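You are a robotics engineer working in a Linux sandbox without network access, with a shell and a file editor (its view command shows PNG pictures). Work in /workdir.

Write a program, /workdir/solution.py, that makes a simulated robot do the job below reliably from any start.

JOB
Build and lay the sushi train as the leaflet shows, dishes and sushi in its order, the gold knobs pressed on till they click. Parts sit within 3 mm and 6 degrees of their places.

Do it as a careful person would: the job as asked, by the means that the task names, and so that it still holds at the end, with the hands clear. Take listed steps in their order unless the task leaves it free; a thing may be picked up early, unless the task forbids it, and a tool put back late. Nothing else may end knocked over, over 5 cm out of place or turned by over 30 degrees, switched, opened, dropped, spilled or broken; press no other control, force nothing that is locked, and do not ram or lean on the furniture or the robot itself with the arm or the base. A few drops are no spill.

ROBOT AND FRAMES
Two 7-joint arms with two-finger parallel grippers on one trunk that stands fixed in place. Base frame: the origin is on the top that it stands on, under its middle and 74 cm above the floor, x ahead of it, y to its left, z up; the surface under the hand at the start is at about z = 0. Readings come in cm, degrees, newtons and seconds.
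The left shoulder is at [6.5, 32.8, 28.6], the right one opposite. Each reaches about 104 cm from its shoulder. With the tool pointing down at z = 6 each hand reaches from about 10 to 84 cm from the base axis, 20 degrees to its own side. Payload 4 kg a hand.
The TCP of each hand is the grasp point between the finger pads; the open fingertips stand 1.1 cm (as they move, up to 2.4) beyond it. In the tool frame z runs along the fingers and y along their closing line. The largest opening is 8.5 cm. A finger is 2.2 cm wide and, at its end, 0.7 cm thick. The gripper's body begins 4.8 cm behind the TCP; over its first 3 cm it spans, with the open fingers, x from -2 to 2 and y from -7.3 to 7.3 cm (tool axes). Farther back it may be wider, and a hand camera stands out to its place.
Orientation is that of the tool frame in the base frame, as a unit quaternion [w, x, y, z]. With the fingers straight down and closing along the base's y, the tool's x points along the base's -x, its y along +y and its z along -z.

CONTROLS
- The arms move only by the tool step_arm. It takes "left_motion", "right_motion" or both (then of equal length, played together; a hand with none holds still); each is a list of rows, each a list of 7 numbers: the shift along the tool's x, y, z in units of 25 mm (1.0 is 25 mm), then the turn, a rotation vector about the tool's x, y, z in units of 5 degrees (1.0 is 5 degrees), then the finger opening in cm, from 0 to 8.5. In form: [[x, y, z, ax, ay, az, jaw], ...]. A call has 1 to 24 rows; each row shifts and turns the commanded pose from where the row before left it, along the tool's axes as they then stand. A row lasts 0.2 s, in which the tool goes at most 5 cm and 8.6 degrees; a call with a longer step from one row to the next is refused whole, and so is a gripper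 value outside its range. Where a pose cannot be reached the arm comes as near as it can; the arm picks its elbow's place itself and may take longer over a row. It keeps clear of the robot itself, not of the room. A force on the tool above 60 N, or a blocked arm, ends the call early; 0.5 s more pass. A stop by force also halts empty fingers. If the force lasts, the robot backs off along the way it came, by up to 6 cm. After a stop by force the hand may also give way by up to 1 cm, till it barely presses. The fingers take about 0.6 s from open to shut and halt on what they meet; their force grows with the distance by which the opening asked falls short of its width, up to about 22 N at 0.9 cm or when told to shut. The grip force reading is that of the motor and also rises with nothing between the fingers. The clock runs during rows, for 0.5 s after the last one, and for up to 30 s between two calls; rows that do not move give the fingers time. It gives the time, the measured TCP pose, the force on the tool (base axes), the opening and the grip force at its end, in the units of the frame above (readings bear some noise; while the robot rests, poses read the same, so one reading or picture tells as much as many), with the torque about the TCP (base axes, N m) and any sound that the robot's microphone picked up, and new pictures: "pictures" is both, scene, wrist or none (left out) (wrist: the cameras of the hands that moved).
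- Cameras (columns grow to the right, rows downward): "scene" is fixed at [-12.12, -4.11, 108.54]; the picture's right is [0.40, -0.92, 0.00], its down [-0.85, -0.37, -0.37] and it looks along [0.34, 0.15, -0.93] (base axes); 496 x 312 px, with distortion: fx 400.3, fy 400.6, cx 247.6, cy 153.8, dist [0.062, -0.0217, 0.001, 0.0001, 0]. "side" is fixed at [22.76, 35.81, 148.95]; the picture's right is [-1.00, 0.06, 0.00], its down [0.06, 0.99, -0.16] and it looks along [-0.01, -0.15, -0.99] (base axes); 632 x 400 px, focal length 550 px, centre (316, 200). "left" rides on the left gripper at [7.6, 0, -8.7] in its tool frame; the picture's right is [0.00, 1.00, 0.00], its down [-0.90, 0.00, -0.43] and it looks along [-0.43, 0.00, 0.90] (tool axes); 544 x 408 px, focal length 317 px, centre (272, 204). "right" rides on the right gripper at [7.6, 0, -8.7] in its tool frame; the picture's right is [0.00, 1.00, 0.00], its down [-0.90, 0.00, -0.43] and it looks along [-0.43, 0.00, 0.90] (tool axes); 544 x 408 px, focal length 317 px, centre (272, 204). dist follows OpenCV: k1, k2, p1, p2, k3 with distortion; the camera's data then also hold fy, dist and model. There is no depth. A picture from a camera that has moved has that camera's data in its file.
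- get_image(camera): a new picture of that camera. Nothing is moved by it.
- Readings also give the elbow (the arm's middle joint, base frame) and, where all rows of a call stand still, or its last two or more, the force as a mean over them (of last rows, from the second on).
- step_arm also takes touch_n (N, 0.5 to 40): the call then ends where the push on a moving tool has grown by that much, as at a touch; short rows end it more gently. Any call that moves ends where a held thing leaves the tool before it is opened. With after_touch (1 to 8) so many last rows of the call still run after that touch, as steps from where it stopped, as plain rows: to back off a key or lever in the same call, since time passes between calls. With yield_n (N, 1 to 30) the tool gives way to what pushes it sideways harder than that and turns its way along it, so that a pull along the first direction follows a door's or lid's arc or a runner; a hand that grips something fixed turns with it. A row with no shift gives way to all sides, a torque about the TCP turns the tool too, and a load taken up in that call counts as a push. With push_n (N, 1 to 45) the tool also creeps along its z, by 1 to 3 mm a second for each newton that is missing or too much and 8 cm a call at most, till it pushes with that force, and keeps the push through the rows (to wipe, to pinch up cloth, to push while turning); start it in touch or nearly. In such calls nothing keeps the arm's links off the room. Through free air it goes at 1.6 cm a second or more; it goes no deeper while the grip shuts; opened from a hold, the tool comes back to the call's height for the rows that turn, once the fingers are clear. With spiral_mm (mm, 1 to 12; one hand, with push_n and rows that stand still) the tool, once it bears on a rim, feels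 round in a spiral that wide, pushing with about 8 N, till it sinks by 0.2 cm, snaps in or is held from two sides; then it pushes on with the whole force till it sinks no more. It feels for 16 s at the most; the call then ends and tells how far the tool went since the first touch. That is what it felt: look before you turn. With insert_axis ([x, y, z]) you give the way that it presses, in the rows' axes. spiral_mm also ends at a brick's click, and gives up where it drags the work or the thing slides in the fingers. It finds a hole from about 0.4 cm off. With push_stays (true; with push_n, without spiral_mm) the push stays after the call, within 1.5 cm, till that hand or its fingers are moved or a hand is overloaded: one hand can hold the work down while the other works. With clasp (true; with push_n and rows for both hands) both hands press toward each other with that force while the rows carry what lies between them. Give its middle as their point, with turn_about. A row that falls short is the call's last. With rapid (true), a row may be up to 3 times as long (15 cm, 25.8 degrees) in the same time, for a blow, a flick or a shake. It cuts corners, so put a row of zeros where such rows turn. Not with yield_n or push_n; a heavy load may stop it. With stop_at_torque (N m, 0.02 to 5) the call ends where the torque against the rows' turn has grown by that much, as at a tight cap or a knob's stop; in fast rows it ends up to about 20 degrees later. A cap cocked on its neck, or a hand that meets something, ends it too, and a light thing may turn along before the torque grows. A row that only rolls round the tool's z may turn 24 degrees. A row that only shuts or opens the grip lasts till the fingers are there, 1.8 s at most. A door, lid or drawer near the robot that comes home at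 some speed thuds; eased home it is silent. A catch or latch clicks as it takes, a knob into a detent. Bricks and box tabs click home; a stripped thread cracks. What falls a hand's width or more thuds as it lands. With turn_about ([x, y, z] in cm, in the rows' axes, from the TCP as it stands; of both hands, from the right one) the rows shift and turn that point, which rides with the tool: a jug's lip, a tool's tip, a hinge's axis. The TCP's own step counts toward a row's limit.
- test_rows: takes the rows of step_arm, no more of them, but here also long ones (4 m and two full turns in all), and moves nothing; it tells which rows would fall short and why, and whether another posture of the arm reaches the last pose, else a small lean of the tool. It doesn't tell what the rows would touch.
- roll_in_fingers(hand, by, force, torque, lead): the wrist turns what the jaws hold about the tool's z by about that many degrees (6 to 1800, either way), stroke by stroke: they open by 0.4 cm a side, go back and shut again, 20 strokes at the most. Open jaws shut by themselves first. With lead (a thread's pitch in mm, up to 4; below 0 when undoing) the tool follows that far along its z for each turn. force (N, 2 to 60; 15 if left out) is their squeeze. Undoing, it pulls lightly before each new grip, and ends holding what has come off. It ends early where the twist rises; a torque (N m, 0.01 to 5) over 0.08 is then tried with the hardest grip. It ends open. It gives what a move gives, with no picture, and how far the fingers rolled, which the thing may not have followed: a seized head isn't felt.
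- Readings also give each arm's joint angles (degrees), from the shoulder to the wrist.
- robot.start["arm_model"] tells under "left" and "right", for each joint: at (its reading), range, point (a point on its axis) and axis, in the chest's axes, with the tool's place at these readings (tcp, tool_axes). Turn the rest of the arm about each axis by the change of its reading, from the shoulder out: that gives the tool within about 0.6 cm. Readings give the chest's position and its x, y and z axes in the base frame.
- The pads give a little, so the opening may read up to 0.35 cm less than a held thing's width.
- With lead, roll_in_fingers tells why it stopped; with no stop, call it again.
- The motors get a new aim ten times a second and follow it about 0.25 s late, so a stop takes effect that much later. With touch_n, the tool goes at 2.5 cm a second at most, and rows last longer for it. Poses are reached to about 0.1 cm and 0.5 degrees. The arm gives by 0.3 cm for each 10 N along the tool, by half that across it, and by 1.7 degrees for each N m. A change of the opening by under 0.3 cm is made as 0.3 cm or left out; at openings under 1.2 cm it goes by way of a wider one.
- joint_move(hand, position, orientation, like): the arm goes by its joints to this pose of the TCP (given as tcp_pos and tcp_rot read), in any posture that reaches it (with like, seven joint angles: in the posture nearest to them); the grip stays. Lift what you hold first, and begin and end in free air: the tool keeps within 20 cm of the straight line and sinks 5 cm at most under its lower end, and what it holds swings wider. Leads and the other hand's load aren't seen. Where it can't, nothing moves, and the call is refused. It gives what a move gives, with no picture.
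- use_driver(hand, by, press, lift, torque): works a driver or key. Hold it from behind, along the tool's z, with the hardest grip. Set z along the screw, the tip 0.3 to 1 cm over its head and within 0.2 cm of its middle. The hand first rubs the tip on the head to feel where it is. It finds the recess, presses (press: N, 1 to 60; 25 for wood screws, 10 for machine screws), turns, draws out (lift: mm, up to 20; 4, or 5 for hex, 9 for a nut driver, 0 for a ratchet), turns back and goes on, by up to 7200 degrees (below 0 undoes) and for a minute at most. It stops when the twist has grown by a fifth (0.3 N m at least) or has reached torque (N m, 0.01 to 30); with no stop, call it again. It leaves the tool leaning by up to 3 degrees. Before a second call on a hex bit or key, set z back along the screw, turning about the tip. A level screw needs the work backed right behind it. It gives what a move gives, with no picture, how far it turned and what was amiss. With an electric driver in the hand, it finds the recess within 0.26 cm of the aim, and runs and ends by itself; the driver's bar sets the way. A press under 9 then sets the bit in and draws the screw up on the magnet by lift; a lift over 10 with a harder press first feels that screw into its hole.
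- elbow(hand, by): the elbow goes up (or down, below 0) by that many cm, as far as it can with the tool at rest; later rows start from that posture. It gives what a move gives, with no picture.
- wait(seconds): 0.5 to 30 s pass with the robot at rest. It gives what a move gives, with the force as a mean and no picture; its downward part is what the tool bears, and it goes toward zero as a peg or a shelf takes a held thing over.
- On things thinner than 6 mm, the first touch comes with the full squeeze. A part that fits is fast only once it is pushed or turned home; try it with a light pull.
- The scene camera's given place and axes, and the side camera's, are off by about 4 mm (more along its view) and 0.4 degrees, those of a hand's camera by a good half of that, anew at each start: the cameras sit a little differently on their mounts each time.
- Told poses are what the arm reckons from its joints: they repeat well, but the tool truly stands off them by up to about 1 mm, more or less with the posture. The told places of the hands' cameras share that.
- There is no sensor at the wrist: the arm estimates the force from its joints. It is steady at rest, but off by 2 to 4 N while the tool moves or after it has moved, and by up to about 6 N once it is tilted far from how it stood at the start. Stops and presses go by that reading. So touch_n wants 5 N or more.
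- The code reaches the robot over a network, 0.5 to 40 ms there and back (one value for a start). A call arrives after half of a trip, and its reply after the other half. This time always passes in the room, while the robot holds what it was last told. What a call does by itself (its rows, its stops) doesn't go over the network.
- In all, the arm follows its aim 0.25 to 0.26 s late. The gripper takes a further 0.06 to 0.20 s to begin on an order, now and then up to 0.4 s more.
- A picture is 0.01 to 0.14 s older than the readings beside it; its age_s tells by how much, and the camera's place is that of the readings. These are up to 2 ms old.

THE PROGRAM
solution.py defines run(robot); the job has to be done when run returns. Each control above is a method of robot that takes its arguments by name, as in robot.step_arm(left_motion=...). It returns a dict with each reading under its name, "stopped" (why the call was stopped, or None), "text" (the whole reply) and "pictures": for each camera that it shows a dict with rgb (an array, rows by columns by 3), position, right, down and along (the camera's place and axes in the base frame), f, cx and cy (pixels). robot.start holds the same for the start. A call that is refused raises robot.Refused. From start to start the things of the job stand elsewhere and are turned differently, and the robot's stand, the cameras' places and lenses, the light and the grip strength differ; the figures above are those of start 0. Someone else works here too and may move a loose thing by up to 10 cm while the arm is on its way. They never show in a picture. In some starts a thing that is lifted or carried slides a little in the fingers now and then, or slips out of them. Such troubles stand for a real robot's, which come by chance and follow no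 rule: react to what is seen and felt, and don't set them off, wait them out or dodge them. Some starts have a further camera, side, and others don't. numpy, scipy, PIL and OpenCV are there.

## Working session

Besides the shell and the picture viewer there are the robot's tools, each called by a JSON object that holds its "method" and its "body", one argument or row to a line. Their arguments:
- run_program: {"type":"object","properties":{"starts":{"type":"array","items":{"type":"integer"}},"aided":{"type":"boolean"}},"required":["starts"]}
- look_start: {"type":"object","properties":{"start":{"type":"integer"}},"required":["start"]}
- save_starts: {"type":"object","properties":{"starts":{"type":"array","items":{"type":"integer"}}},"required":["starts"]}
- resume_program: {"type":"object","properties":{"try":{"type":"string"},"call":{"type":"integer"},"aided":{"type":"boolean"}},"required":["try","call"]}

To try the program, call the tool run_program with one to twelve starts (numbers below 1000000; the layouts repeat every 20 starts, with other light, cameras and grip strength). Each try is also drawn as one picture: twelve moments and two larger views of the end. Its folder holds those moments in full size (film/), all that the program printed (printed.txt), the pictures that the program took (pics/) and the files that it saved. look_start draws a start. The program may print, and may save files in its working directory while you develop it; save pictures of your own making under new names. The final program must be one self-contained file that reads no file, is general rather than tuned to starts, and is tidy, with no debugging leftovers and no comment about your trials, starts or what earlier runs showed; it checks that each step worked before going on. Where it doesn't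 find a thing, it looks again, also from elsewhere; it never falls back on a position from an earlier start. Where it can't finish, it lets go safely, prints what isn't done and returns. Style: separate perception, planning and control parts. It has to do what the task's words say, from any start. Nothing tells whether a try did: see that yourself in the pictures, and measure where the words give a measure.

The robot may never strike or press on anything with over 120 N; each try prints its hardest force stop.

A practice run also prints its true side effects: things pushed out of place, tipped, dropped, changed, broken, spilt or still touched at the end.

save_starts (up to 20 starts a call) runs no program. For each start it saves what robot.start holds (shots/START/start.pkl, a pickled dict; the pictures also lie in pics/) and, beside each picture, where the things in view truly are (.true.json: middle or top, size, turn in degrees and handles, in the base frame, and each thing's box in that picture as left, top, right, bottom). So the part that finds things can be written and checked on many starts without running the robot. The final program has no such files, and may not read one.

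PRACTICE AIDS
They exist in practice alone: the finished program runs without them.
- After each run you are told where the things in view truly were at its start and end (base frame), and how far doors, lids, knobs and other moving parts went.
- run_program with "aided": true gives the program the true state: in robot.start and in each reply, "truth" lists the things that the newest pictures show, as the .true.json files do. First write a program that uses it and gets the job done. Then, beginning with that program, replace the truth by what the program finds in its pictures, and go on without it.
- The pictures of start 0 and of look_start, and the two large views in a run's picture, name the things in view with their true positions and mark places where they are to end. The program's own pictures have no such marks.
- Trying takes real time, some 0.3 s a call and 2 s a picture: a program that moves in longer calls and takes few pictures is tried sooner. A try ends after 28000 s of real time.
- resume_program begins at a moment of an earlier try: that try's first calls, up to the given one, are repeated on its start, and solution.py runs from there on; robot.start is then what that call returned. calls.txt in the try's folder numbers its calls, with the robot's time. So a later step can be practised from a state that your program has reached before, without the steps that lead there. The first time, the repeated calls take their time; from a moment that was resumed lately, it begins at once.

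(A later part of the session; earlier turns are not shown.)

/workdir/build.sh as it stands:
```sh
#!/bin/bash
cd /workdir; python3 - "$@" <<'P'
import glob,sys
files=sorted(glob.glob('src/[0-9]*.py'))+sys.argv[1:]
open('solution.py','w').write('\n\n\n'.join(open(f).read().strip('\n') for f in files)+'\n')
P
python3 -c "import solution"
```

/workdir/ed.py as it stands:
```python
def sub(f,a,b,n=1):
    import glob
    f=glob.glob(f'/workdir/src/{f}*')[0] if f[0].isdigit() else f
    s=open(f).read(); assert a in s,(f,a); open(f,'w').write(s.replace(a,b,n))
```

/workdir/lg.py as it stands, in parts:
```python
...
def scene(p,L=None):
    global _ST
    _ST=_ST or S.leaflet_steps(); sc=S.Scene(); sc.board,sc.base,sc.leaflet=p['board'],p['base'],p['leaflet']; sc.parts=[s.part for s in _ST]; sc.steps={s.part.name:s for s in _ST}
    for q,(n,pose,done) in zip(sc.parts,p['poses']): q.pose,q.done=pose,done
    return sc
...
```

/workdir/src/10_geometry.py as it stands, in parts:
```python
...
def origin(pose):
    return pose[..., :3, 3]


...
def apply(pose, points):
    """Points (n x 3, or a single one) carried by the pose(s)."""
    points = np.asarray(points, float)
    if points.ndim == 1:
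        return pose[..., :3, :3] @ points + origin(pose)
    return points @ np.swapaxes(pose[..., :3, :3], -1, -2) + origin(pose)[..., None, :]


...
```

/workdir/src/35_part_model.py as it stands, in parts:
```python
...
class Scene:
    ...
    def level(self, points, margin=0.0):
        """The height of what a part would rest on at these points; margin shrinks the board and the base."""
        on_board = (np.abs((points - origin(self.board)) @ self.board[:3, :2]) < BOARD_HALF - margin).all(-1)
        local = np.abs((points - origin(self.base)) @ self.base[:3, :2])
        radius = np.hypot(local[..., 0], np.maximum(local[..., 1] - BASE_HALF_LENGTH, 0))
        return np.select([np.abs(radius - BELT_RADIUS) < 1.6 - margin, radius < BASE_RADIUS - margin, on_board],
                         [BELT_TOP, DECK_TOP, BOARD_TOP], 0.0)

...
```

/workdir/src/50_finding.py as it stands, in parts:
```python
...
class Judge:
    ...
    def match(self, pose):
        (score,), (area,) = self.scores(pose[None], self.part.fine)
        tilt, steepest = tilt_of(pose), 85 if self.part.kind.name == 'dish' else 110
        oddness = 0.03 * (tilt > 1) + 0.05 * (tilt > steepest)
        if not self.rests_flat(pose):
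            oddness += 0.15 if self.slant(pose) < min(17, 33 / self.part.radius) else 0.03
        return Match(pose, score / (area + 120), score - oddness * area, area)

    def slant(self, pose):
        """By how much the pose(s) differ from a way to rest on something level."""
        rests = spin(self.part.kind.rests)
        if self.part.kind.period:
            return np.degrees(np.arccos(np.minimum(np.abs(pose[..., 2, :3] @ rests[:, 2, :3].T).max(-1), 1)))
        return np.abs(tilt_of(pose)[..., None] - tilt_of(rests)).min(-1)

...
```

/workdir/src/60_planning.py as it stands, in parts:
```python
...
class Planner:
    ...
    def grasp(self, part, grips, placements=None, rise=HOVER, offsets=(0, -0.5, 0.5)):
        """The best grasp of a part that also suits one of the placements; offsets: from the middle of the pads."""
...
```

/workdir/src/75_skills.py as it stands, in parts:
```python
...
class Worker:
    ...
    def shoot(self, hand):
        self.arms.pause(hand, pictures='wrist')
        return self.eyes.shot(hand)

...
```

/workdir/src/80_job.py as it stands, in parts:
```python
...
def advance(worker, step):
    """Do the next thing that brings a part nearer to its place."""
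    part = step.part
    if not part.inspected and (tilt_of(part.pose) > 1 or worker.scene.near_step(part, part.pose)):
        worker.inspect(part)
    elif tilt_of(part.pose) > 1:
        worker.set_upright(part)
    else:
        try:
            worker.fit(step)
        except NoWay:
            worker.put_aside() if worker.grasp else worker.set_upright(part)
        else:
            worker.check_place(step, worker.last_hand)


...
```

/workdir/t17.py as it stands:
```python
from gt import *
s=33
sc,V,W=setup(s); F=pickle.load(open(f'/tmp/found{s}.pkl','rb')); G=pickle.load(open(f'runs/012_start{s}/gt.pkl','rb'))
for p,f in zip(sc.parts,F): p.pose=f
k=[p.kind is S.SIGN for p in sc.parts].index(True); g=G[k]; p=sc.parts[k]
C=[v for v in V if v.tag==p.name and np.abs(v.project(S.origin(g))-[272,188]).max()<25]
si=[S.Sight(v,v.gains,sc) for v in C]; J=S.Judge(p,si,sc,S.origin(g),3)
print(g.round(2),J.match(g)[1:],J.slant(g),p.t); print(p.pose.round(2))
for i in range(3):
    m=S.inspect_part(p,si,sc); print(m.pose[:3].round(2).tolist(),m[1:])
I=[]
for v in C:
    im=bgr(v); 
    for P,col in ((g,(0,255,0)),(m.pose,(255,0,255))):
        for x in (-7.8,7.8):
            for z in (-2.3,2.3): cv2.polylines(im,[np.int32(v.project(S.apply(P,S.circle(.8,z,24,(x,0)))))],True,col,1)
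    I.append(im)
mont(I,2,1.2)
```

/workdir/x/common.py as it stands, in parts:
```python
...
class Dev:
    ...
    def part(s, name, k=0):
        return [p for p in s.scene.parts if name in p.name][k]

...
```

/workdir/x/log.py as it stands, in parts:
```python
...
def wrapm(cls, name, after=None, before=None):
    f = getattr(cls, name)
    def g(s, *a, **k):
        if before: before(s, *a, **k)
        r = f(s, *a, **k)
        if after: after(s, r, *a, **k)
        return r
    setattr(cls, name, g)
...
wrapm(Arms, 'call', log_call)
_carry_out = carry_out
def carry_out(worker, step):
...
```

View /workdir/v/m.png

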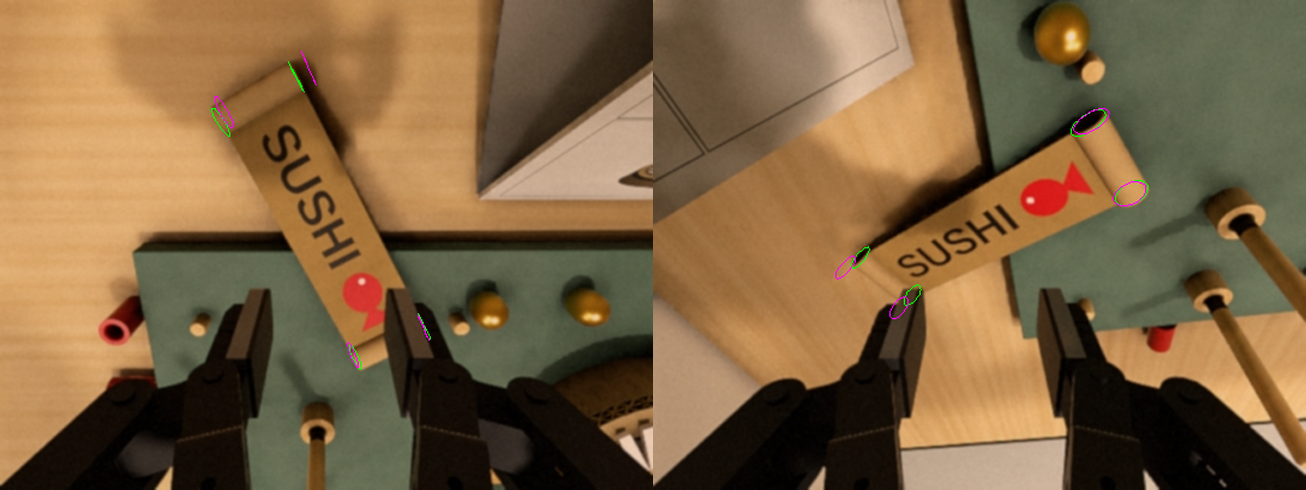

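```bash
cd /workdir && export OMP_NUM_THREADS=1 OPENBLAS_NUM_THREADS=1 && python3 - <<'E'
from ed import sub
sub('50','''            oddness += 0.15 if self.slant(pose) < min(17, 33 / self.part.radius) else 0.03
''','''            oddness += 0.15 if self.slant(pose) < min(17, 33 / self.part.radius) else 0.03
        elif self.scene.level(origin(pose), -0.3) < apply(pose, self.part.hull)[:, 2].min() - 1:
            oddness += 0.15
''')
sub('75',"""        except NoWay:
                self.set_down""","""        except NoWay:
                self.set_down""") if 0 else None
sub('x/log.py',"_carry_out = carry_out","""def extra_shot(s, *a, **k):
    if s.grasp and EXTRA: s.shoot(s.grasp.hand)
EXTRA = True
wrapm(Worker, 'close_on', extra_shot)
wrapm(Worker, 'pick', extra_shot)
_carry_out = carry_out""")
E
./build.sh x/log.py && python3 t17.py | tail -3 | cut -c1-150; timeout 500 python3 fake.py 4 12 2 | tail
```

```text
[[0.88, 0.12, 0.45, 50.3], [0.46, -0.0, -0.89, 23.42], [-0.1, 0.99, -0.06, 1.88]] (np.float64(0.8390966817762243), np.float64(28228.97147135417), np.f
[[0.88, 0.12, 0.46, 50.29], [0.46, -0.0, -0.89, 23.42], [-0.11, 0.99, -0.06, 1.87]] (np.float64(0.8393992507633213), np.float64(28216.0640625), np.flo
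[[0.88, 0.12, 0.46, 50.29], [0.46, 0.01, -0.89, 23.44], [-0.11, 0.99, -0.04, 1.84]] (np.float64(0.8438216763861812), np.float64(28202.4521484375), np.
4 cpu22 clock718 soy flask:l20>20 left slee:l20>20 right sle:l20>20 sign:l10n>10@[-1. 25.] sign:l10>10 red dish:r10>10 blue dish:r11>30@[ -7. -31.] blue dish:r10>10 green dis:r39>40@[-11. -35.] black dis:r10>10 egg sushi:r10>10 beetroot :r0n>0
12 cpu16 clock721 soy flask:l10>10 left slee:l20>20 sign:l4>0@[-9. 21.] red dish:r10>10 green dis:r20>20 black dis:l10>10 egg sushi:r11>60@[  3. -35.]
2 cpu20 clock674 right sle:l20>60@[-11.  31.] right sle:l20>20 sign:l0>10@[-1. 23.] red dish:r35>20@[ 11. -35.] red dish:r10>10 blue dish:r28>40@[-11. -35.] blue dish:r20>20 black dis:r10>10
```

{"method": "run_program", "body": {
  "starts": [24,32,22,20,21,26,27,29,31,37,38,39],
  "aided": true
}}

```text
start 24: the program ran to its end; ended at 272 s after 119 calls; force stops 0; side effects: none; picture: runs/014_start24/film.png
truly, at the start (base frame, cm): mini soy flask middle [20.5, 41.1, 3.5], turned -100.0 degrees; sign post middle [31.8, 45.5, 7.1], turned -90.0 degrees; red post sleeve middle [32.8, 34.6, 3.2], turned -75.0 degrees; sign post middle [31.8, 39.3, 7.1], turned -90.0 degrees; red post sleeve middle [30.6, 42.8, 3.2], turned -168.0 degrees; slip-on sushi sign middle [32.3, 53.2, 0.8], turned 177.0 degrees; red footed dish middle [32.6, -16.7, 2.4], turned -78.0 degrees; egg nigiri middle [27.7, -26.5, 2.5], turned 49.0 degrees; blue footed dish middle [12.5, -5.2, 1.1], turned 48.0 degrees; carrot nigiri middle [40.7, -4.7, 2.5], turned 25.0 degrees; white footed dish middle [27.8, -9.5, 2.4], turned -90.0 degrees; seaweed roll middle [42.3, -24.5, 2.5], turned -24.0 degrees; green footed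 dish middle [12.5, -24.8, 1.1], turned -1.0 degrees; beetroot nigiri middle [39.2, 5.5, 2.5], turned -14.0 degrees; black footed dish middle [21.8, -9.3, 2.4], turned -96.0 degrees; cucumber nigiri middle [38.2, -14.1, 2.5], turned 130.0 degrees
truly, at the end (base frame, cm): mini soy flask middle [28.7, 11.0, 7.5], turned -86.0 degrees; sign post middle [28.7, 3.1, 11.1], turned 115.0 degrees; red post sleeve middle [28.9, 18.8, 9.0], turned -89.0 degrees; sign post middle [28.8, 18.8, 11.1], turned -153.0 degrees; red post sleeve middle [28.7, 3.2, 9.0], turned -79.0 degrees; slip-on sushi sign middle [32.3, 53.2, 0.8], turned 177.0 degrees; red footed dish middle [32.6, -16.7, 2.4], turned -78.0 degrees; egg nigiri middle [27.7, -26.5, 2.5], turned 49.0 degrees; blue footed dish middle [12.5, -5.2, 1.1], turned 48.0 degrees; carrot nigiri middle [40.7, -4.7, 2.5], turned 25.0 degrees; white footed dish middle [27.8, -9.5, 2.4], turned -90.0 degrees; seaweed roll middle [42.3, -24.5, 2.5], turned -24.0 degrees; green footed dish middle [12.5, -24.8, 1.1], turned -1.0 degrees; beetroot nigiri middle [39.2, 5.5, 2.5], turned -14.0 degrees; black footed dish middle [21.8, -9.3, 2.4], turned -96.0 degrees; cucumber nigiri middle [38.2, -14.1, 2.5], turned 130.0 degrees
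sign: no way to grasp the sign
sign: no way to grasp the sign
sign: no way to grasp the sign
sign: no way to grasp the sign
sign: no way to grasp the sign
sign: no way to grasp the sign
sign: no way to grasp the sign
sign: no way to grasp the sign
sign: no way to grasp the sign
sign: no way to grasp the sign
sign: no way to grasp the sign
giving up: the sign could not be put in its place
not done: sign, left knob, right knob, red dish, blue dish, white dish, green dish, black dish, egg sushi, carrot sushi, roll sushi, beetroot sushi, cucumber sushi

start 32: the program did not end by itself; ended at 80 s after 33 calls; force stops 0; side effects: train flask is still touched; picture: runs/014_start32/film.png
truly, at the start (base frame, cm): mini soy flask middle [24.9, 34.8, 3.5], turned -134.0 degrees; sign post middle [36.8, 30.5, 7.1], turned -90.0 degrees; red post sleeve middle [37.2, 36.1, 1.5], turned -179.0 degrees; sign post middle [36.8, 24.3, 7.1], turned -90.0 degrees; red post sleeve middle [33.8, 28.7, 3.2], turned -8.0 degrees; slip-on sushi sign middle [51.9, 25.1, 1.7], turned 34.0 degrees; red footed dish middle [44.5, -36.5, 2.4], turned -151.0 degrees; egg nigiri middle [28.2, -45.5, 0.6], turned 0.0 degrees; blue footed dish middle [20.0, -21.7, 2.4], turned -157.0 degrees; carrot nigiri middle [42.2, -21.9, 2.5], turned 167.0 degrees; white footed dish middle [32.8, -24.5, 2.4], turned -90.0 degrees; seaweed roll middle [46.5, -44.0, 0.8], turned 156.0 degrees; green footed dish middle [20.0, -38.5, 2.4], turned 50.0 degrees; beetroot nigiri middle [45.7, -6.0, 2.5], turned -53.0 degrees; black footed dish middle [19.9, -30.5, 2.4], turned 108.0 degrees; cucumber nigiri middle [44.0, -30.8, 2.5], turned 53.0 degrees
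truly, at the end (base frame, cm): mini soy flask middle [24.9, 34.8, 3.6], turned -134.0 degrees; sign post middle [36.8, 30.5, 7.1], turned -90.0 degrees; red post sleeve middle [37.2, 36.1, 1.5], turned -179.0 degrees; sign post middle [36.8, 24.3, 7.1], turned -90.0 degrees; red post sleeve middle [33.8, 28.7, 3.2], turned -8.0 degrees; slip-on sushi sign middle [51.9, 25.1, 1.7], turned 34.0 degrees; red footed dish middle [44.5, -36.5, 2.4], turned -151.0 degrees; egg nigiri middle [28.2, -45.5, 0.6], turned 0.0 degrees; blue footed dish middle [20.0, -21.7, 2.4], turned -157.0 degrees; carrot nigiri middle [42.2, -21.9, 2.5], turned 167.0 degrees; white footed dish middle [32.8, -24.5, 2.4], turned -90.0 degrees; seaweed roll middle [46.5, -44.0, 0.8], turned 156.0 degrees; green footed dish middle [20.0, -38.5, 2.4], turned 50.0 degrees; beetroot nigiri middle [45.7, -6.0, 2.5], turned -53.0 degrees; black footed dish middle [19.9, -30.5, 2.4], turned 108.0 degrees; cucumber nigiri middle [44.0, -30.8, 2.5], turned 53.0 degrees

start 22: the program ran to its end; ended at 922 s after 464 calls; force stops 0; side effects: none; picture: runs/014_start22/film.png
truly, at the start (base frame, cm): mini soy flask middle [20.9, 9.4, 3.5], turned -149.0 degrees; sign post middle [36.8, 40.5, 7.1], turned -90.0 degrees; red post sleeve middle [41.7, 42.1, 3.2], turned 32.0 degrees; sign post middle [36.8, 34.3, 7.1], turned -90.0 degrees; red post sleeve middle [34.6, 46.6, 0.9], turned 0.0 degrees; slip-on sushi sign middle [50.0, 33.5, 3.8], turned 5.0 degrees; red footed dish middle [46.9, -33.7, 1.7], turned -7.0 degrees; egg nigiri middle [36.3, -25.0, 2.5], turned -164.0 degrees; blue footed dish middle [17.5, -29.4, 1.1], turned 25.0 degrees; carrot nigiri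 middle [41.2, -15.9, 2.5], turned 86.0 degrees; white footed dish middle [45.0, -3.0, 2.4], turned -152.0 degrees; seaweed roll middle [35.9, -19.8, 2.5], turned 44.0 degrees; green footed dish middle [25.6, -13.6, 2.4], turned 10.0 degrees; beetroot nigiri middle [47.4, 6.9, 2.5], turned 55.0 degrees; black footed dish middle [19.2, -4.4, 2.4], turned 15.0 degrees; cucumber nigiri middle [45.5, -18.6, 2.5], turned -124.0 degrees
truly, at the end (base frame, cm): mini soy flask middle [33.7, 5.9, 7.5], turned -150.0 degrees; sign post middle [33.8, 13.8, 11.1], turned -106.0 degrees; red post sleeve middle [33.8, 13.8, 9.0], turned -54.0 degrees; sign post middle [33.8, -1.8, 11.1], turned -104.0 degrees; red post sleeve middle [33.8, -1.8, 9.0], turned -141.0 degrees; slip-on sushi sign middle [33.8, 6.0, 12.8], turned 90.0 degrees; red footed dish middle [33.8, 18.8, 6.9], turned 27.0 degrees; blue footed dish middle [28.6, 12.1, 6.9], turned 140.0 degrees; carrot nigiri middle [28.6, 12.1, 7.8], turned 89.0 degrees; white footed dish middle [28.5, 6.0, 6.9], turned -168.0 degrees; seaweed roll middle [28.5, 6.1, 7.8], turned 106.0 degrees; green footed dish middle [28.6, 0.0, 6.9], turned 146.0 degrees; beetroot nigiri middle [28.5, -0.1, 7.8], turned 90.0 degrees; black footed dish middle [33.7, -6.8, 6.9], turned -93.0 degrees; cucumber nigiri middle [33.7, -6.8, 7.8], turned -90.0 degrees; gold post knob middle [33.8, -1.8, 16.4], turned 112.0 degrees
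black dish: the fingers missed the black dish
black dish: the black dish is not where it was seen
the sushi train is built and laid

start 20: the program ran to its end; ended at 881 s after 418 calls; force stops 0; side effects: none; picture: runs/014_start20/film.png
truly, at the start (base frame, cm): mini soy flask middle [22.0, 12.5, 3.5], turned 50.0 degrees; sign post middle [36.8, 40.5, 7.1], turned -90.0 degrees; red post sleeve middle [40.2, 43.0, 3.2], turned 179.0 degrees; sign post middle [36.8, 34.3, 7.1], turned -90.0 degrees; red post sleeve middle [33.7, 44.8, 3.2], turned 67.0 degrees; slip-on sushi sign middle [46.1, 43.0, 4.0], turned -104.0 degrees; red footed dish middle [31.9, -26.0, 2.4], turned 104.0 degrees; egg nigiri middle [38.8, -21.7, 2.5], turned -145.0 degrees; blue footed dish middle [17.5, -0.4, 1.1], turned -70.0 degrees; carrot nigiri middle [46.7, -7.0, 2.5], turned 169.0 degrees; white footed dish middle [37.8, -14.7, 2.4], turned -131.0 degrees; seaweed roll middle [48.4, -28.8, 2.5], turned -65.0 degrees; green footed dish middle [24.3, -14.0, 2.4], turned -7.0 degrees; beetroot nigiri middle [43.9, -16.0, 2.5], turned -13.0 degrees; black footed dish middle [18.1, -18.9, 1.7], turned -149.0 degrees; cucumber nigiri middle [43.5, -28.9, 2.5], turned 76.0 degrees
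truly, at the end (base frame, cm): mini soy flask middle [33.8, 5.9, 7.5], turned 36.0 degrees; sign post middle [33.8, -1.8, 11.1], turned 148.0 degrees; red post sleeve middle [33.8, -1.8, 9.0], turned 89.0 degrees; sign post middle [33.8, 13.8, 11.1], turned -151.0 degrees; red post sleeve middle [33.8, 13.8, 9.0], turned 26.0 degrees; slip-on sushi sign middle [33.8, 6.1, 12.8], turned -90.0 degrees; red footed dish middle [33.8, 18.8, 6.9], turned -153.0 degrees; egg nigiri middle [34.0, 18.5, 7.8], turned -90.0 degrees; blue footed dish middle [28.6, 12.1, 6.9], turned 91.0 degrees; carrot nigiri middle [28.6, 12.1, 7.8], turned -91.0 degrees; white footed dish middle [28.5, 6.1, 6.9], turned -71.0 degrees; seaweed roll middle [28.6, 6.1, 7.8], turned 69.0 degrees; green footed dish middle [28.5, 0.1, 6.9], turned -23.0 degrees; beetroot nigiri middle [28.5, 0.1, 7.8], turned 90.0 degrees; black footed dish middle [33.8, -6.8, 6.9], turned -140.0 degrees; cucumber nigiri middle [33.6, -6.9, 7.8], turned 89.0 degrees
soy flask: the soy flask is not where it was seen
the sushi train is built and laid

start 21: the program ran to its end; ended at 864 s after 422 calls; force stops 0; side effects: none; picture: runs/014_start21/film.png
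truly, at the start (base frame, cm): mini soy flask middle [21.4, 15.2, 3.5], turned 28.0 degrees; sign post middle [36.8, 30.5, 7.1], turned -90.0 degrees; red post sleeve middle [40.8, 26.5, 3.2], turned -115.0 degrees; sign post middle [36.8, 24.3, 7.1], turned -90.0 degrees; red post sleeve middle [29.6, 26.3, 3.2], turned -25.0 degrees; slip-on sushi sign middle [45.5, 29.0, 4.0], turned 82.0 degrees; red footed dish middle [46.1, -35.2, 2.4], turned 52.0 degrees; egg nigiri middle [43.8, -28.8, 2.5], turned 42.0 degrees; blue footed dish middle [21.1, -29.8, 2.4], turned -14.0 degrees; carrot nigiri middle [28.7, -26.3, 2.5], turned -110.0 degrees; white footed dish middle [45.2, -7.4, 2.4], turned 113.0 degrees; seaweed roll middle [43.6, -40.8, 2.5], turned 165.0 degrees; green footed dish middle [18.1, -21.0, 1.7], turned 16.0 degrees; beetroot nigiri middle [44.5, -21.3, 2.5], turned -87.0 degrees; black footed dish middle [19.2, -44.3, 1.1], turned -27.0 degrees; cucumber nigiri middle [37.2, -44.7, 0.8], turned 136.0 degrees
truly, at the end (base frame, cm): mini soy flask middle [33.8, -4.0, 7.5], turned 13.0 degrees; sign post middle [33.8, -11.8, 11.1], turned -104.0 degrees; red post sleeve middle [33.8, -11.9, 9.0], turned -87.0 degrees; sign post middle [33.8, 3.8, 11.1], turned -86.0 degrees; red post sleeve middle [33.8, 3.7, 9.0], turned -40.0 degrees; slip-on sushi sign middle [33.8, -4.1, 12.8], turned 90.0 degrees; red footed dish middle [33.9, 8.7, 6.9], turned -115.0 degrees; egg nigiri middle [33.9, 8.8, 7.8], turned 89.0 degrees; blue footed dish middle [28.7, 2.0, 6.9], turned -164.0 degrees; carrot nigiri middle [28.8, 1.9, 7.8], turned -90.0 degrees; white footed dish middle [28.6, -3.9, 6.9], turned 143.0 degrees; seaweed roll middle [28.7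, -4.0, 7.8], turned 163.0 degrees; green footed dish middle [28.6, -9.9, 6.9], turned -139.0 degrees; beetroot nigiri middle [28.7, -10.0, 7.8], turned -91.0 degrees; black footed dish middle [33.8, -16.8, 6.9], turned 18.0 degrees; cucumber nigiri middle [33.7, -16.9, 7.8], turned 90.0 degrees
the sushi train is built and laid

start 26: the program ran to its end; ended at 818 s after 417 calls; force stops 0; side effects: none; picture: runs/014_start26/film.png
truly, at the start (base frame, cm): mini soy flask middle [28.7, 20.5, 3.5], turned -112.0 degrees; sign post middle [36.8, 25.5, 7.1], turned -90.0 degrees; red post sleeve middle [33.7, 16.1, 3.2], turned -113.0 degrees; sign post middle [36.8, 19.3, 7.1], turned -90.0 degrees; red post sleeve middle [33.7, 20.1, 3.2], turned 37.0 degrees; slip-on sushi sign middle [47.2, 21.0, 4.0], turned -132.0 degrees; red footed dish middle [46.8, -38.4, 2.4], turned 60.0 degrees; egg nigiri middle [47.5, -45.4, 2.5], turned -53.0 degrees; blue footed dish middle [19.0, -30.9, 2.4], turned 139.0 degrees; carrot nigiri middle [46.1, -20.0, 2.5], turned 154.0 degrees; white footed dish middle [33.1, -31.2, 2.4], turned 21.0 degrees; seaweed roll middle [41.6, -43.8, 2.5], turned -4.0 degrees; green footed dish middle [23.5, -46.0, 2.4], turned -4.0 degrees; beetroot nigiri middle [45.6, -7.7, 2.5], turned 151.0 degrees; black footed dish middle [18.1, -22.9, 1.7], turned -81.0 degrees; cucumber nigiri middle [30.2, -46.4, 2.5], turned 163.0 degrees
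truly, at the end (base frame, cm): mini soy flask middle [33.7, -9.0, 7.5], turned 173.0 degrees; sign post middle [33.8, -1.2, 11.1], turned -136.0 degrees; red post sleeve middle [33.8, -1.3, 9.0], turned -87.0 degrees; sign post middle [33.8, -16.8, 11.1], turned -120.0 degrees; red post sleeve middle [33.8, -16.8, 9.0], turned -125.0 degrees; slip-on sushi sign middle [33.8, -9.1, 12.8], turned -90.0 degrees; red footed dish middle [33.9, 3.7, 6.9], turned 59.0 degrees; egg nigiri middle [33.9, 3.8, 7.8], turned 89.0 degrees; blue footed dish middle [28.7, -3.0, 6.9], turned -12.0 degrees; carrot nigiri middle [28.6, -2.9, 7.8], turned -91.0 degrees; white footed dish middle [28.5, -8.9, 6.9], turned 21.0 degrees; seaweed roll middle [28.6, -8.9, 7.8], turned 70.0 degrees; green footed dish middle [28.5, -15.0, 6.9], turned -166.0 degrees; beetroot nigiri middle [28.5, -14.9, 7.8], turned 90.0 degrees; black footed dish middle [33.8, -21.8, 6.9], turned -86.0 degrees; cucumber nigiri middle [33.8, -21.7, 7.8], turned -91.0 degrees
a knob was pressed home, but no click was heard
the sushi train is built and laid

start 27: the program ran to its end; ended at 895 s after 461 calls; force stops 0; side effects: train seaweed broken; picture: runs/014_start27/film.png
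truly, at the start (base frame, cm): mini soy flask middle [17.7, -4.4, 1.8], turned -116.0 degrees; sign post middle [36.8, 30.5, 7.1], turned -90.0 degrees; red post sleeve middle [32.1, 25.5, 3.2], turned -74.0 degrees; sign post middle [36.8, 24.3, 7.1], turned -90.0 degrees; red post sleeve middle [30.5, 36.7, 1.5], turned -41.0 degrees; slip-on sushi sign middle [47.2, 27.6, 4.0], turned 49.0 degrees; red footed dish middle [49.5, -33.4, 1.7], turned -67.0 degrees; egg nigiri middle [29.5, -40.9, 2.5], turned 114.0 degrees; blue footed dish middle [22.7, 8.4, 2.4], turned -179.0 degrees; carrot nigiri middle [45.5, -1.3, 2.5], turned 168.0 degrees; white footed dish middle [44.9, -11.3, 2.4], turned -170.0 degrees; seaweed roll middle [42.7, -40.5, 2.5], turned -96.0 degrees; green footed dish middle [18.1, -42.9, 1.7], turned 32.0 degrees; beetroot nigiri middle [36.0, -25.8, 2.5], turned 31.0 degrees; black footed dish middle [21.5, -21.2, 2.4], turned -118.0 degrees; cucumber nigiri middle [41.6, -31.5, 2.5], turned -30.0 degrees
truly, at the end (base frame, cm): mini soy flask middle [33.7, -4.1, 7.5], turned -87.0 degrees; sign post middle [33.8, -11.8, 11.1], turned 140.0 degrees; red post sleeve middle [33.8, 3.8, 9.0], turned -167.0 degrees; sign post middle [33.8, 3.8, 11.1], turned -105.0 degrees; red post sleeve middle [33.8, -11.8, 9.0], turned -152.0 degrees; slip-on sushi sign middle [33.8, -4.0, 12.8], turned 90.0 degrees; red footed dish middle [33.8, 8.8, 6.9], turned -132.0 degrees; egg nigiri middle [33.9, 8.8, 7.8], turned -91.0 degrees; blue footed dish middle [28.6, 2.1, 6.9], turned 60.0 degrees; carrot nigiri middle [28.5, 2.2, 7.8], turned -90.0 degrees; white footed dish middle [28.7, -3.9, 6.9], turned -171.0 degrees; seaweed roll middle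 [43.5, -41.2, 2.5], turned -99.0 degrees; green footed dish middle [28.6, -9.9, 6.9], turned 152.0 degrees; beetroot nigiri middle [36.0, -25.8, 2.5], turned 31.0 degrees; black footed dish middle [33.6, -16.9, 7.0], turned -32.0 degrees; cucumber nigiri middle [41.6, -31.5, 2.5], turned -30.0 degrees
a knob was pressed home, but no click was heard
a knob was pressed home, but no click was heard
roll sushi: the roll sushi has slipped out of the fingers
roll sushi: the fingers missed the roll sushi
roll sushi: the fingers missed the roll sushi
roll sushi: the fingers missed the roll sushi
roll sushi: the fingers missed the roll sushi
roll sushi: the fingers missed the roll sushi
roll sushi: the fingers missed the roll sushi
roll sushi: the fingers missed the roll sushi
roll sushi: the fingers missed the roll sushi
roll sushi: the roll sushi is a little off from where it was seen
roll sushi: the fingers missed the roll sushi
roll sushi: the fingers missed the roll sushi
giving up: the roll sushi could not be put in its place
not done: roll sushi, beetroot sushi, cucumber sushi

start 29: the program did not end by itself; ended at 92 s after 28 calls; force stops 0; side effects: none; picture: runs/014_start29/film.png
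truly, at the start (base frame, cm): mini soy flask middle [17.7, 23.8, 1.8], turned 26.0 degrees; sign post middle [36.8, 45.5, 7.1], turned -90.0 degrees; red post sleeve middle [48.5, 45.0, 3.2], turned 84.0 degrees; sign post middle [36.8, 39.3, 7.1], turned -90.0 degrees; red post sleeve middle [33.8, 38.6, 3.2], turned -63.0 degrees; slip-on sushi sign middle [44.3, 38.5, 4.0], turned -90.0 degrees; red footed dish middle [38.4, -14.3, 2.4], turned 30.0 degrees; egg nigiri middle [33.7, -26.9, 2.5], turned -25.0 degrees; blue footed dish middle [21.6, -16.5, 2.4], turned -4.0 degrees; carrot nigiri middle [46.2, -9.2, 2.5], turned 95.0 degrees; white footed dish middle [32.8, -9.5, 2.4], turned -90.0 degrees; seaweed roll middle [44.3, -24.8, 2.5], turned 79.0 degrees; green footed dish middle [18.1, -9.6, 1.7], turned -93.0 degrees; beetroot nigiri middle [46.0, 4.9, 2.5], turned -35.0 degrees; black footed dish middle [26.6, -16.1, 2.4], turned -90.0 degrees; cucumber nigiri middle [36.0, -21.7, 2.5], turned 99.0 degrees
truly, at the end (base frame, cm): mini soy flask middle [17.7, 23.8, 1.8], turned 26.0 degrees; sign post middle [36.8, 45.5, 7.1], turned -90.0 degrees; red post sleeve middle [48.5, 45.0, 3.2], turned 84.0 degrees; sign post middle [36.8, 39.3, 7.1], turned -90.0 degrees; red post sleeve middle [33.8, 38.6, 3.2], turned -63.0 degrees; slip-on sushi sign middle [44.3, 38.5, 4.0], turned -90.0 degrees; red footed dish middle [38.4, -14.3, 2.4], turned 30.0 degrees; egg nigiri middle [33.7, -26.9, 2.5], turned -25.0 degrees; blue footed dish middle [21.6, -16.5, 2.4], turned -4.0 degrees; carrot nigiri middle [46.2, -9.2, 2.5], turned 95.0 degrees; white footed dish middle [32.8, -9.5, 2.4], turned -90.0 degrees; seaweed roll middle [44.3, -24.8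, 2.5], turned 79.0 degrees; green footed dish middle [18.1, -9.6, 1.7], turned -93.0 degrees; beetroot nigiri middle [46.0, 4.9, 2.5], turned -35.0 degrees; black footed dish middle [26.6, -16.1, 2.4], turned -90.0 degrees; cucumber nigiri middle [36.0, -21.7, 2.5], turned 99.0 degrees

start 31: the program ran to its end; ended at 883 s after 437 calls; force stops 0; side effects: none; picture: runs/014_start31/film.png
truly, at the start (base frame, cm): mini soy flask middle [22.7, 11.0, 3.5], turned -142.0 degrees; sign post middle [36.8, 30.5, 7.1], turned -90.0 degrees; red post sleeve middle [30.3, 30.5, 3.2], turned -90.0 degrees; sign post middle [36.8, 24.3, 7.1], turned -90.0 degrees; red post sleeve middle [34.3, 37.4, 0.9], turned -28.0 degrees; slip-on sushi sign middle [48.4, 29.8, 4.0], turned -39.0 degrees; red footed dish middle [48.3, -39.6, 2.4], turned -42.0 degrees; egg nigiri middle [38.6, -32.2, 2.5], turned -53.0 degrees; blue footed dish middle [24.7, -43.9, 1.6], turned 174.0 degrees; carrot nigiri middle [35.0, -24.0, 2.5], turned 42.0 degrees; white footed dish middle [45.2, -24.0, 2.4], turned 124.0 degrees; seaweed roll middle [37.0, -41.4, 2.5], turned 75.0 degrees; green footed dish middle [20.7, -37.1, 2.4], turned 26.0 degrees; beetroot nigiri middle [46.5, -5.6, 2.5], turned 167.0 degrees; black footed dish middle [21.4, -7.5, 2.4], turned -62.0 degrees; cucumber nigiri middle [41.7, -44.9, 0.6], turned 1.0 degrees
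truly, at the end (base frame, cm): mini soy flask middle [33.8, -3.9, 7.5], turned -113.0 degrees; sign post middle [33.8, -11.8, 11.1], turned -106.0 degrees; red post sleeve middle [33.8, -11.8, 9.0], turned 167.0 degrees; sign post middle [33.8, 3.8, 11.1], turned -151.0 degrees; red post sleeve middle [33.8, 3.8, 9.0], turned 171.0 degrees; slip-on sushi sign middle [33.8, -4.0, 12.8], turned -90.0 degrees; red footed dish middle [33.8, 8.8, 6.9], turned -43.0 degrees; egg nigiri middle [33.9, 8.8, 7.8], turned 89.0 degrees; blue footed dish middle [28.6, 2.0, 6.9], turned -72.0 degrees; carrot nigiri middle [28.6, 2.2, 7.8], turned 90.0 degrees; white footed dish middle [28.6, -3.9, 6.9], turned -116.0 degrees; seaweed roll middle [28.5, -3.9, 7.8], turned 180.0 degrees; green footed dish middle [28.6, -9.9, 6.9], turned -170.0 degrees; beetroot nigiri middle [28.4, -9.9, 7.8], turned 91.0 degrees; black footed dish middle [33.8, -16.8, 6.9], turned 118.0 degrees; cucumber nigiri middle [33.7, -16.8, 7.8], turned 89.0 degrees
the sushi train is built and laid

start 37: the program ran to its end; ended at 1089 s after 512 calls; force stops 0; side effects: none; picture: runs/014_start37/film.png
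truly, at the start (base frame, cm): mini soy flask middle [11.9, 20.0, 1.8], turned 149.0 degrees; sign post middle [31.8, 35.5, 7.1], turned -90.0 degrees; red post sleeve middle [25.5, 38.9, 3.2], turned 29.0 degrees; sign post middle [31.8, 29.3, 7.1], turned -90.0 degrees; red post sleeve middle [28.8, 42.8, 0.9], turned -166.0 degrees; slip-on sushi sign middle [25.1, 32.6, 4.0], turned -180.0 degrees; red footed dish middle [39.8, -33.8, 2.4], turned -18.0 degrees; egg nigiri middle [26.8, -39.2, 0.6], turned 1.0 degrees; blue footed dish middle [15.0, -35.5, 2.4], turned 142.0 degrees; carrot nigiri middle [42.4, 3.9, 2.5], turned -82.0 degrees; white footed dish middle [41.6, -20.2, 2.4], turned 51.0 degrees; seaweed roll middle [45.9, -26.7, 0.9], turned -90.0 degrees; green footed dish middle [19.2, -28.2, 2.4], turned 154.0 degrees; beetroot nigiri middle [38.8, -4.5, 2.5], turned 172.0 degrees; black footed dish middle [13.1, -14.9, 1.7], turned -58.0 degrees; cucumber nigiri middle [41.2, -39.5, 0.8], turned 156.0 degrees
truly, at the end (base frame, cm): mini soy flask middle [28.7, 1.0, 7.5], turned 149.0 degrees; sign post middle [28.8, -6.8, 11.1], turned 139.0 degrees; red post sleeve middle [28.8, 8.8, 9.0], turned -121.0 degrees; sign post middle [28.8, 8.8, 11.1], turned -165.0 degrees; red post sleeve middle [28.8, -6.8, 9.0], turned 18.0 degrees; slip-on sushi sign middle [28.8, 1.0, 12.8], turned 90.0 degrees; red footed dish middle [28.8, 13.8, 6.9], turned 147.0 degrees; egg nigiri middle [28.8, 13.5, 7.8], turned 90.0 degrees; blue footed dish middle [23.6, 7.0, 6.9], turned -50.0 degrees; carrot nigiri middle [23.7, 7.2, 7.8], turned -91.0 degrees; white footed dish middle [23.5, 1.1, 6.9], turned -175.0 degrees; seaweed roll middle [23.6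, 1.0, 7.8], turned 3.0 degrees; green footed dish middle [23.6, -4.9, 6.9], turned 168.0 degrees; beetroot nigiri middle [23.6, -5.0, 7.8], turned -91.0 degrees; black footed dish middle [28.8, -11.8, 6.9], turned -75.0 degrees; cucumber nigiri middle [28.7, -11.7, 7.8], turned -91.0 degrees
right sleeve: joint_move was refused: it found no way there; nothing moved
a knob was pressed home, but no click was heard
roll sushi: the right arm was stopped: stopped (right hand): the arm was blocked (upper arm on something outside); the commanded pose is now the measured one
roll sushi: the right arm was stopped: stopped (right hand): the arm was blocked; the commanded pose is now the measured one
cucumber sushi: the cucumber sushi is a little off from where it was seen
the sushi train is built and laid

start 38: the program ran to its end; ended at 1041 s after 530 calls; force stops 0; side effects: train seaweed broken; picture: runs/014_start38/film.png
truly, at the start (base frame, cm): mini soy flask middle [22.3, 38.8, 1.0], turned 10.0 degrees; sign post middle [36.8, 30.5, 7.1], turned -90.0 degrees; red post sleeve middle [33.3, 28.1, 3.2], turned 116.0 degrees; sign post middle [36.8, 24.3, 7.1], turned -90.0 degrees; red post sleeve middle [39.0, 38.5, 0.9], turned 161.0 degrees; slip-on sushi sign middle [44.8, 26.4, 4.0], turned 77.0 degrees; red footed dish middle [45.0, -30.7, 2.4], turned -5.0 degrees; egg nigiri middle [43.2, -44.1, 0.6], turned 0.0 degrees; blue footed dish middle [16.5, -30.9, 0.7], turned -63.0 degrees; carrot nigiri middle [40.6, -24.0, 2.5], turned -109.0 degrees; white footed dish middle [32.8, -24.5, 2.4], turned -90.0 degrees; seaweed roll middle [35.7, -30.3, 2.5], turned -129.0 degrees; green footed dish middle [21.9, -44.3, 1.1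], turned 23.0 degrees; beetroot nigiri middle [45.4, -11.3, 2.5], turned -62.0 degrees; black footed dish middle [18.1, -18.6, 1.7], turned 93.0 degrees; cucumber nigiri middle [38.6, -38.4, 2.5], turned -130.0 degrees
truly, at the end (base frame, cm): mini soy flask middle [33.7, -4.0, 7.5], turned -103.0 degrees; sign post middle [33.7, 3.8, 11.1], turned -109.0 degrees; red post sleeve middle [33.8, -11.8, 9.0], turned -45.0 degrees; sign post middle [33.8, -11.8, 11.1], turned -136.0 degrees; red post sleeve middle [33.7, 3.8, 9.0], turned 150.0 degrees; slip-on sushi sign middle [33.7, -4.0, 12.8], turned 90.0 degrees; red footed dish middle [33.8, 8.7, 6.9], turned -5.0 degrees; egg nigiri middle [33.8, 8.8, 7.8], turned -90.0 degrees; blue footed dish middle [28.4, 2.0, 6.9], turned 144.0 degrees; carrot nigiri middle [28.5, 2.2, 7.8], turned -90.0 degrees; white footed dish middle [28.6, -3.9, 6.9], turned -120.0 degrees; seaweed roll middle [35.7, -30.2, 2.5], turned -129.0 degrees; green footed dish middle [28.5, -9.9, 6.9], turned -103.0 degrees; beetroot nigiri middle [45.4, -11.3, 2.5], turned -62.0 degrees; black footed dish middle [33.7, -16.7, 6.9], turned -34.0 degrees; cucumber nigiri middle [38.6, -38.4, 2.5], turned -130.0 degrees
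soy flask: joint_move was refused: it found no way there; nothing moved
soy flask: joint_move was refused: it found no way there; nothing moved
soy flask: joint_move was refused: it found no way there; nothing moved
soy flask: joint_move was refused: it found no way there; nothing moved
soy flask: joint_move was refused: it found no way there; nothing moved
left knob: the left knob is not where it was seen
a knob was pressed home, but no click was heard
roll sushi: the fingers missed the roll sushi
roll sushi: the fingers missed the roll sushi
roll sushi: the fingers missed the roll sushi
roll sushi: the fingers missed the roll sushi
roll sushi: the fingers missed the roll sushi
roll sushi: the fingers missed the roll sushi
roll sushi: the fingers missed the roll sushi
roll sushi: the fingers missed the roll sushi
roll sushi: the fingers missed the roll sushi
roll sushi: the fingers missed the roll sushi
roll sushi: the fingers missed the roll sushi
roll sushi: the fingers missed the roll sushi
giving up: the roll sushi could not be put in its place
not done: roll sushi, beetroot sushi, cucumber sushi

start 39: the program did not end by itself; ended at 84 s after 39 calls; force stops 0; side effects: none; picture: runs/014_start39/film.png
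truly, at the start (base frame, cm): mini soy flask middle [19.1, -17.1, 3.5], turned -178.0 degrees; sign post middle [36.8, 30.5, 7.1], turned -90.0 degrees; red post sleeve middle [36.6, 27.4, 3.2], turned 46.0 degrees; sign post middle [36.8, 24.3, 7.1], turned -90.0 degrees; red post sleeve middle [41.1, 34.2, 3.2], turned -64.0 degrees; slip-on sushi sign middle [48.2, 24.2, 4.0], turned 38.0 degrees; red footed dish middle [42.8, -44.0, 1.5], turned -30.0 degrees; egg nigiri middle [50.1, -31.5, 0.8], turned -144.0 degrees; blue footed dish middle [19.0, -8.5, 2.4], turned 127.0 degrees; carrot nigiri middle [45.4, -7.1, 2.5], turned -58.0 degrees; white footed dish middle [32.5, -22.7, 2.4], turned -4.0 degrees; seaweed roll middle [43.8, -31.4, 2.5], turned 95.0 degrees; green footed dish middle [19.1, -28.0, 2.4], turned 31.0 degrees; beetroot nigiri middle [46.4, -20.1, 2.5], turned 62.0 degrees; black footed dish middle [23.6, -34.5, 2.4], turned 180.0 degrees; cucumber nigiri middle [29.1, -42.0, 2.5], turned -134.0 degrees
truly, at the end (base frame, cm): mini soy flask middle [33.8, -4.1, 7.5], turned -149.0 degrees; sign post middle [36.8, 30.5, 7.1], turned -90.0 degrees; red post sleeve middle [36.6, 27.4, 3.2], turned 46.0 degrees; sign post middle [36.8, 24.3, 7.1], turned -90.0 degrees; red post sleeve middle [41.1, 34.2, 3.2], turned -64.0 degrees; slip-on sushi sign middle [48.2, 24.2, 4.0], turned 38.0 degrees; red footed dish middle [42.8, -44.0, 1.5], turned -30.0 degrees; egg nigiri middle [50.1, -31.5, 0.8], turned -144.0 degrees; blue footed dish middle [19.0, -8.5, 2.4], turned 127.0 degrees; carrot nigiri middle [45.4, -7.1, 2.5], turned -58.0 degrees; white footed dish middle [32.5, -22.7, 2.4], turned -4.0 degrees; seaweed roll middle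 [43.8, -31.4, 2.5], turned 95.0 degrees; green footed dish middle [19.1, -28.0, 2.4], turned 31.0 degrees; beetroot nigiri middle [46.4, -20.1, 2.5], turned 62.0 degrees; black footed dish middle [23.6, -34.5, 2.4], turned 180.0 degrees; cucumber nigiri middle [29.1, -42.0, 2.5], turned -134.0 degrees
```

```bash
cd /workdir; for s in 32 29 39; do echo == $s; ls runs/014_start$s; tail -5 runs/014_start$s/printed.txt; tail -3 runs/014_start$s/events.txt; tail -3 runs/014_start$s/calls.txt | cut -c1-250; done
```

```text
== 32
calls.txt
events.txt
film
film.png
log.pkl
pics
printed.txt
solution.py
  46.8 site [33.87 -4.03 -0.  ] -0.06 [('sign', 92), ('egg sushi', 90)]
  69.4 inspect soy flask [-8.86 38.92  3.5 ] 0 #11
  69.4 pick soy flask left [-8.86 38.92  3.5 ] tilt 0 lean 10 open 1.6 #12
31 77.5 s step_arm
32 78.8 s step_arm
33 80.2 s step_arm
== 29
calls.txt
events.txt
film
film.png
log.pkl
pics
printed.txt
solution.py
  50.3 site [33.8  10.98 -0.  ] -0.31 [('green dish', 64)]
  74.1 inspect soy flask [-16.07  12.83   1.8 ] 0 #11
  74.1 pick soy flask right [-16.07  12.83   1.8 ] tilt 0 lean 0 open 1.6 #12
26 76.8 s step_arm
27 91.5 s joint_move
28 92.3 s step_arm
== 39
calls.txt
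events.txt
film
film.png
log.pkl
pics
printed.txt
solution.py
  74.7    got 1.99 29.2
  78.7    hold [-0.29  0.17] -2.4 q -0.43 -0.41 a5513 #15
  82.9    lower 0.23 F [0.2, 1.4, 3.8]  
37 80.4 s step_arm
38 82.9 s step_arm
39 84.4 s step_arm
```

```bash
cd /workdir && free -m; cat /sys/fs/cgroup/memory.max /sys/fs/cgroup/memory.peak /sys/fs/cgroup/memory.events 2>/dev/null; dmesg 2>/dev/null | tail -5; ulimit -a | grep -i -e mem -e cpu; df -h /workdir | tail -1; ls -la --time-style=full-iso runs/014_start{32,29,39,24,22}/events.txt runs/014_start{32,29,39}/log.pkl; ls -la --time-style=full-iso runs/014_start32/solution.py
```

```text
               total        used        free      shared  buff/cache   available
Mem:            3984         342        3469          13         398        3641
Swap:              0           0           0
max locked memory           (kbytes, -l) 8192
max memory size             (kbytes, -m) unlimited
cpu time                   (seconds, -t) unlimited
virtual memory              (kbytes, -v) unlimited
/dev/vda        252G  3.1G   79G   4% /
-rw-r--r-- 1 agent agent    6711 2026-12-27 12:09:26.174504651 +0000 runs/014_start22/events.txt
-rw-r--r-- 1 agent agent    2320 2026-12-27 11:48:18.818458330 +0000 runs/014_start24/events.txt
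-rw-r--r-- 1 agent agent     191 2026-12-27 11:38:51.610437599 +0000 runs/014_start29/events.txt
-rw-r--r-- 1 agent agent 4016224 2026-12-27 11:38:50.414437556 +0000 runs/014_start29/log.pkl
-rw-r--r-- 1 agent agent     198 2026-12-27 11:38:40.502437194 +0000 runs/014_start32/events.txt
-rw-r--r-- 1 agent agent 4086395 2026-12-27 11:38:47.606437453 +0000 runs/014_start32/log.pkl
-rw-r--r-- 1 agent agent     311 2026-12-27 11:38:51.718437603 +0000 runs/014_start39/events.txt
-rw-r--r-- 1 agent agent 5573226 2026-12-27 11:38:40.578437196 +0000 runs/014_start39/log.pkl
-rw-r--r-- 1 agent agent 110966 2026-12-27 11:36:47.052398414 +0000 runs/014_start32/solution.py
```

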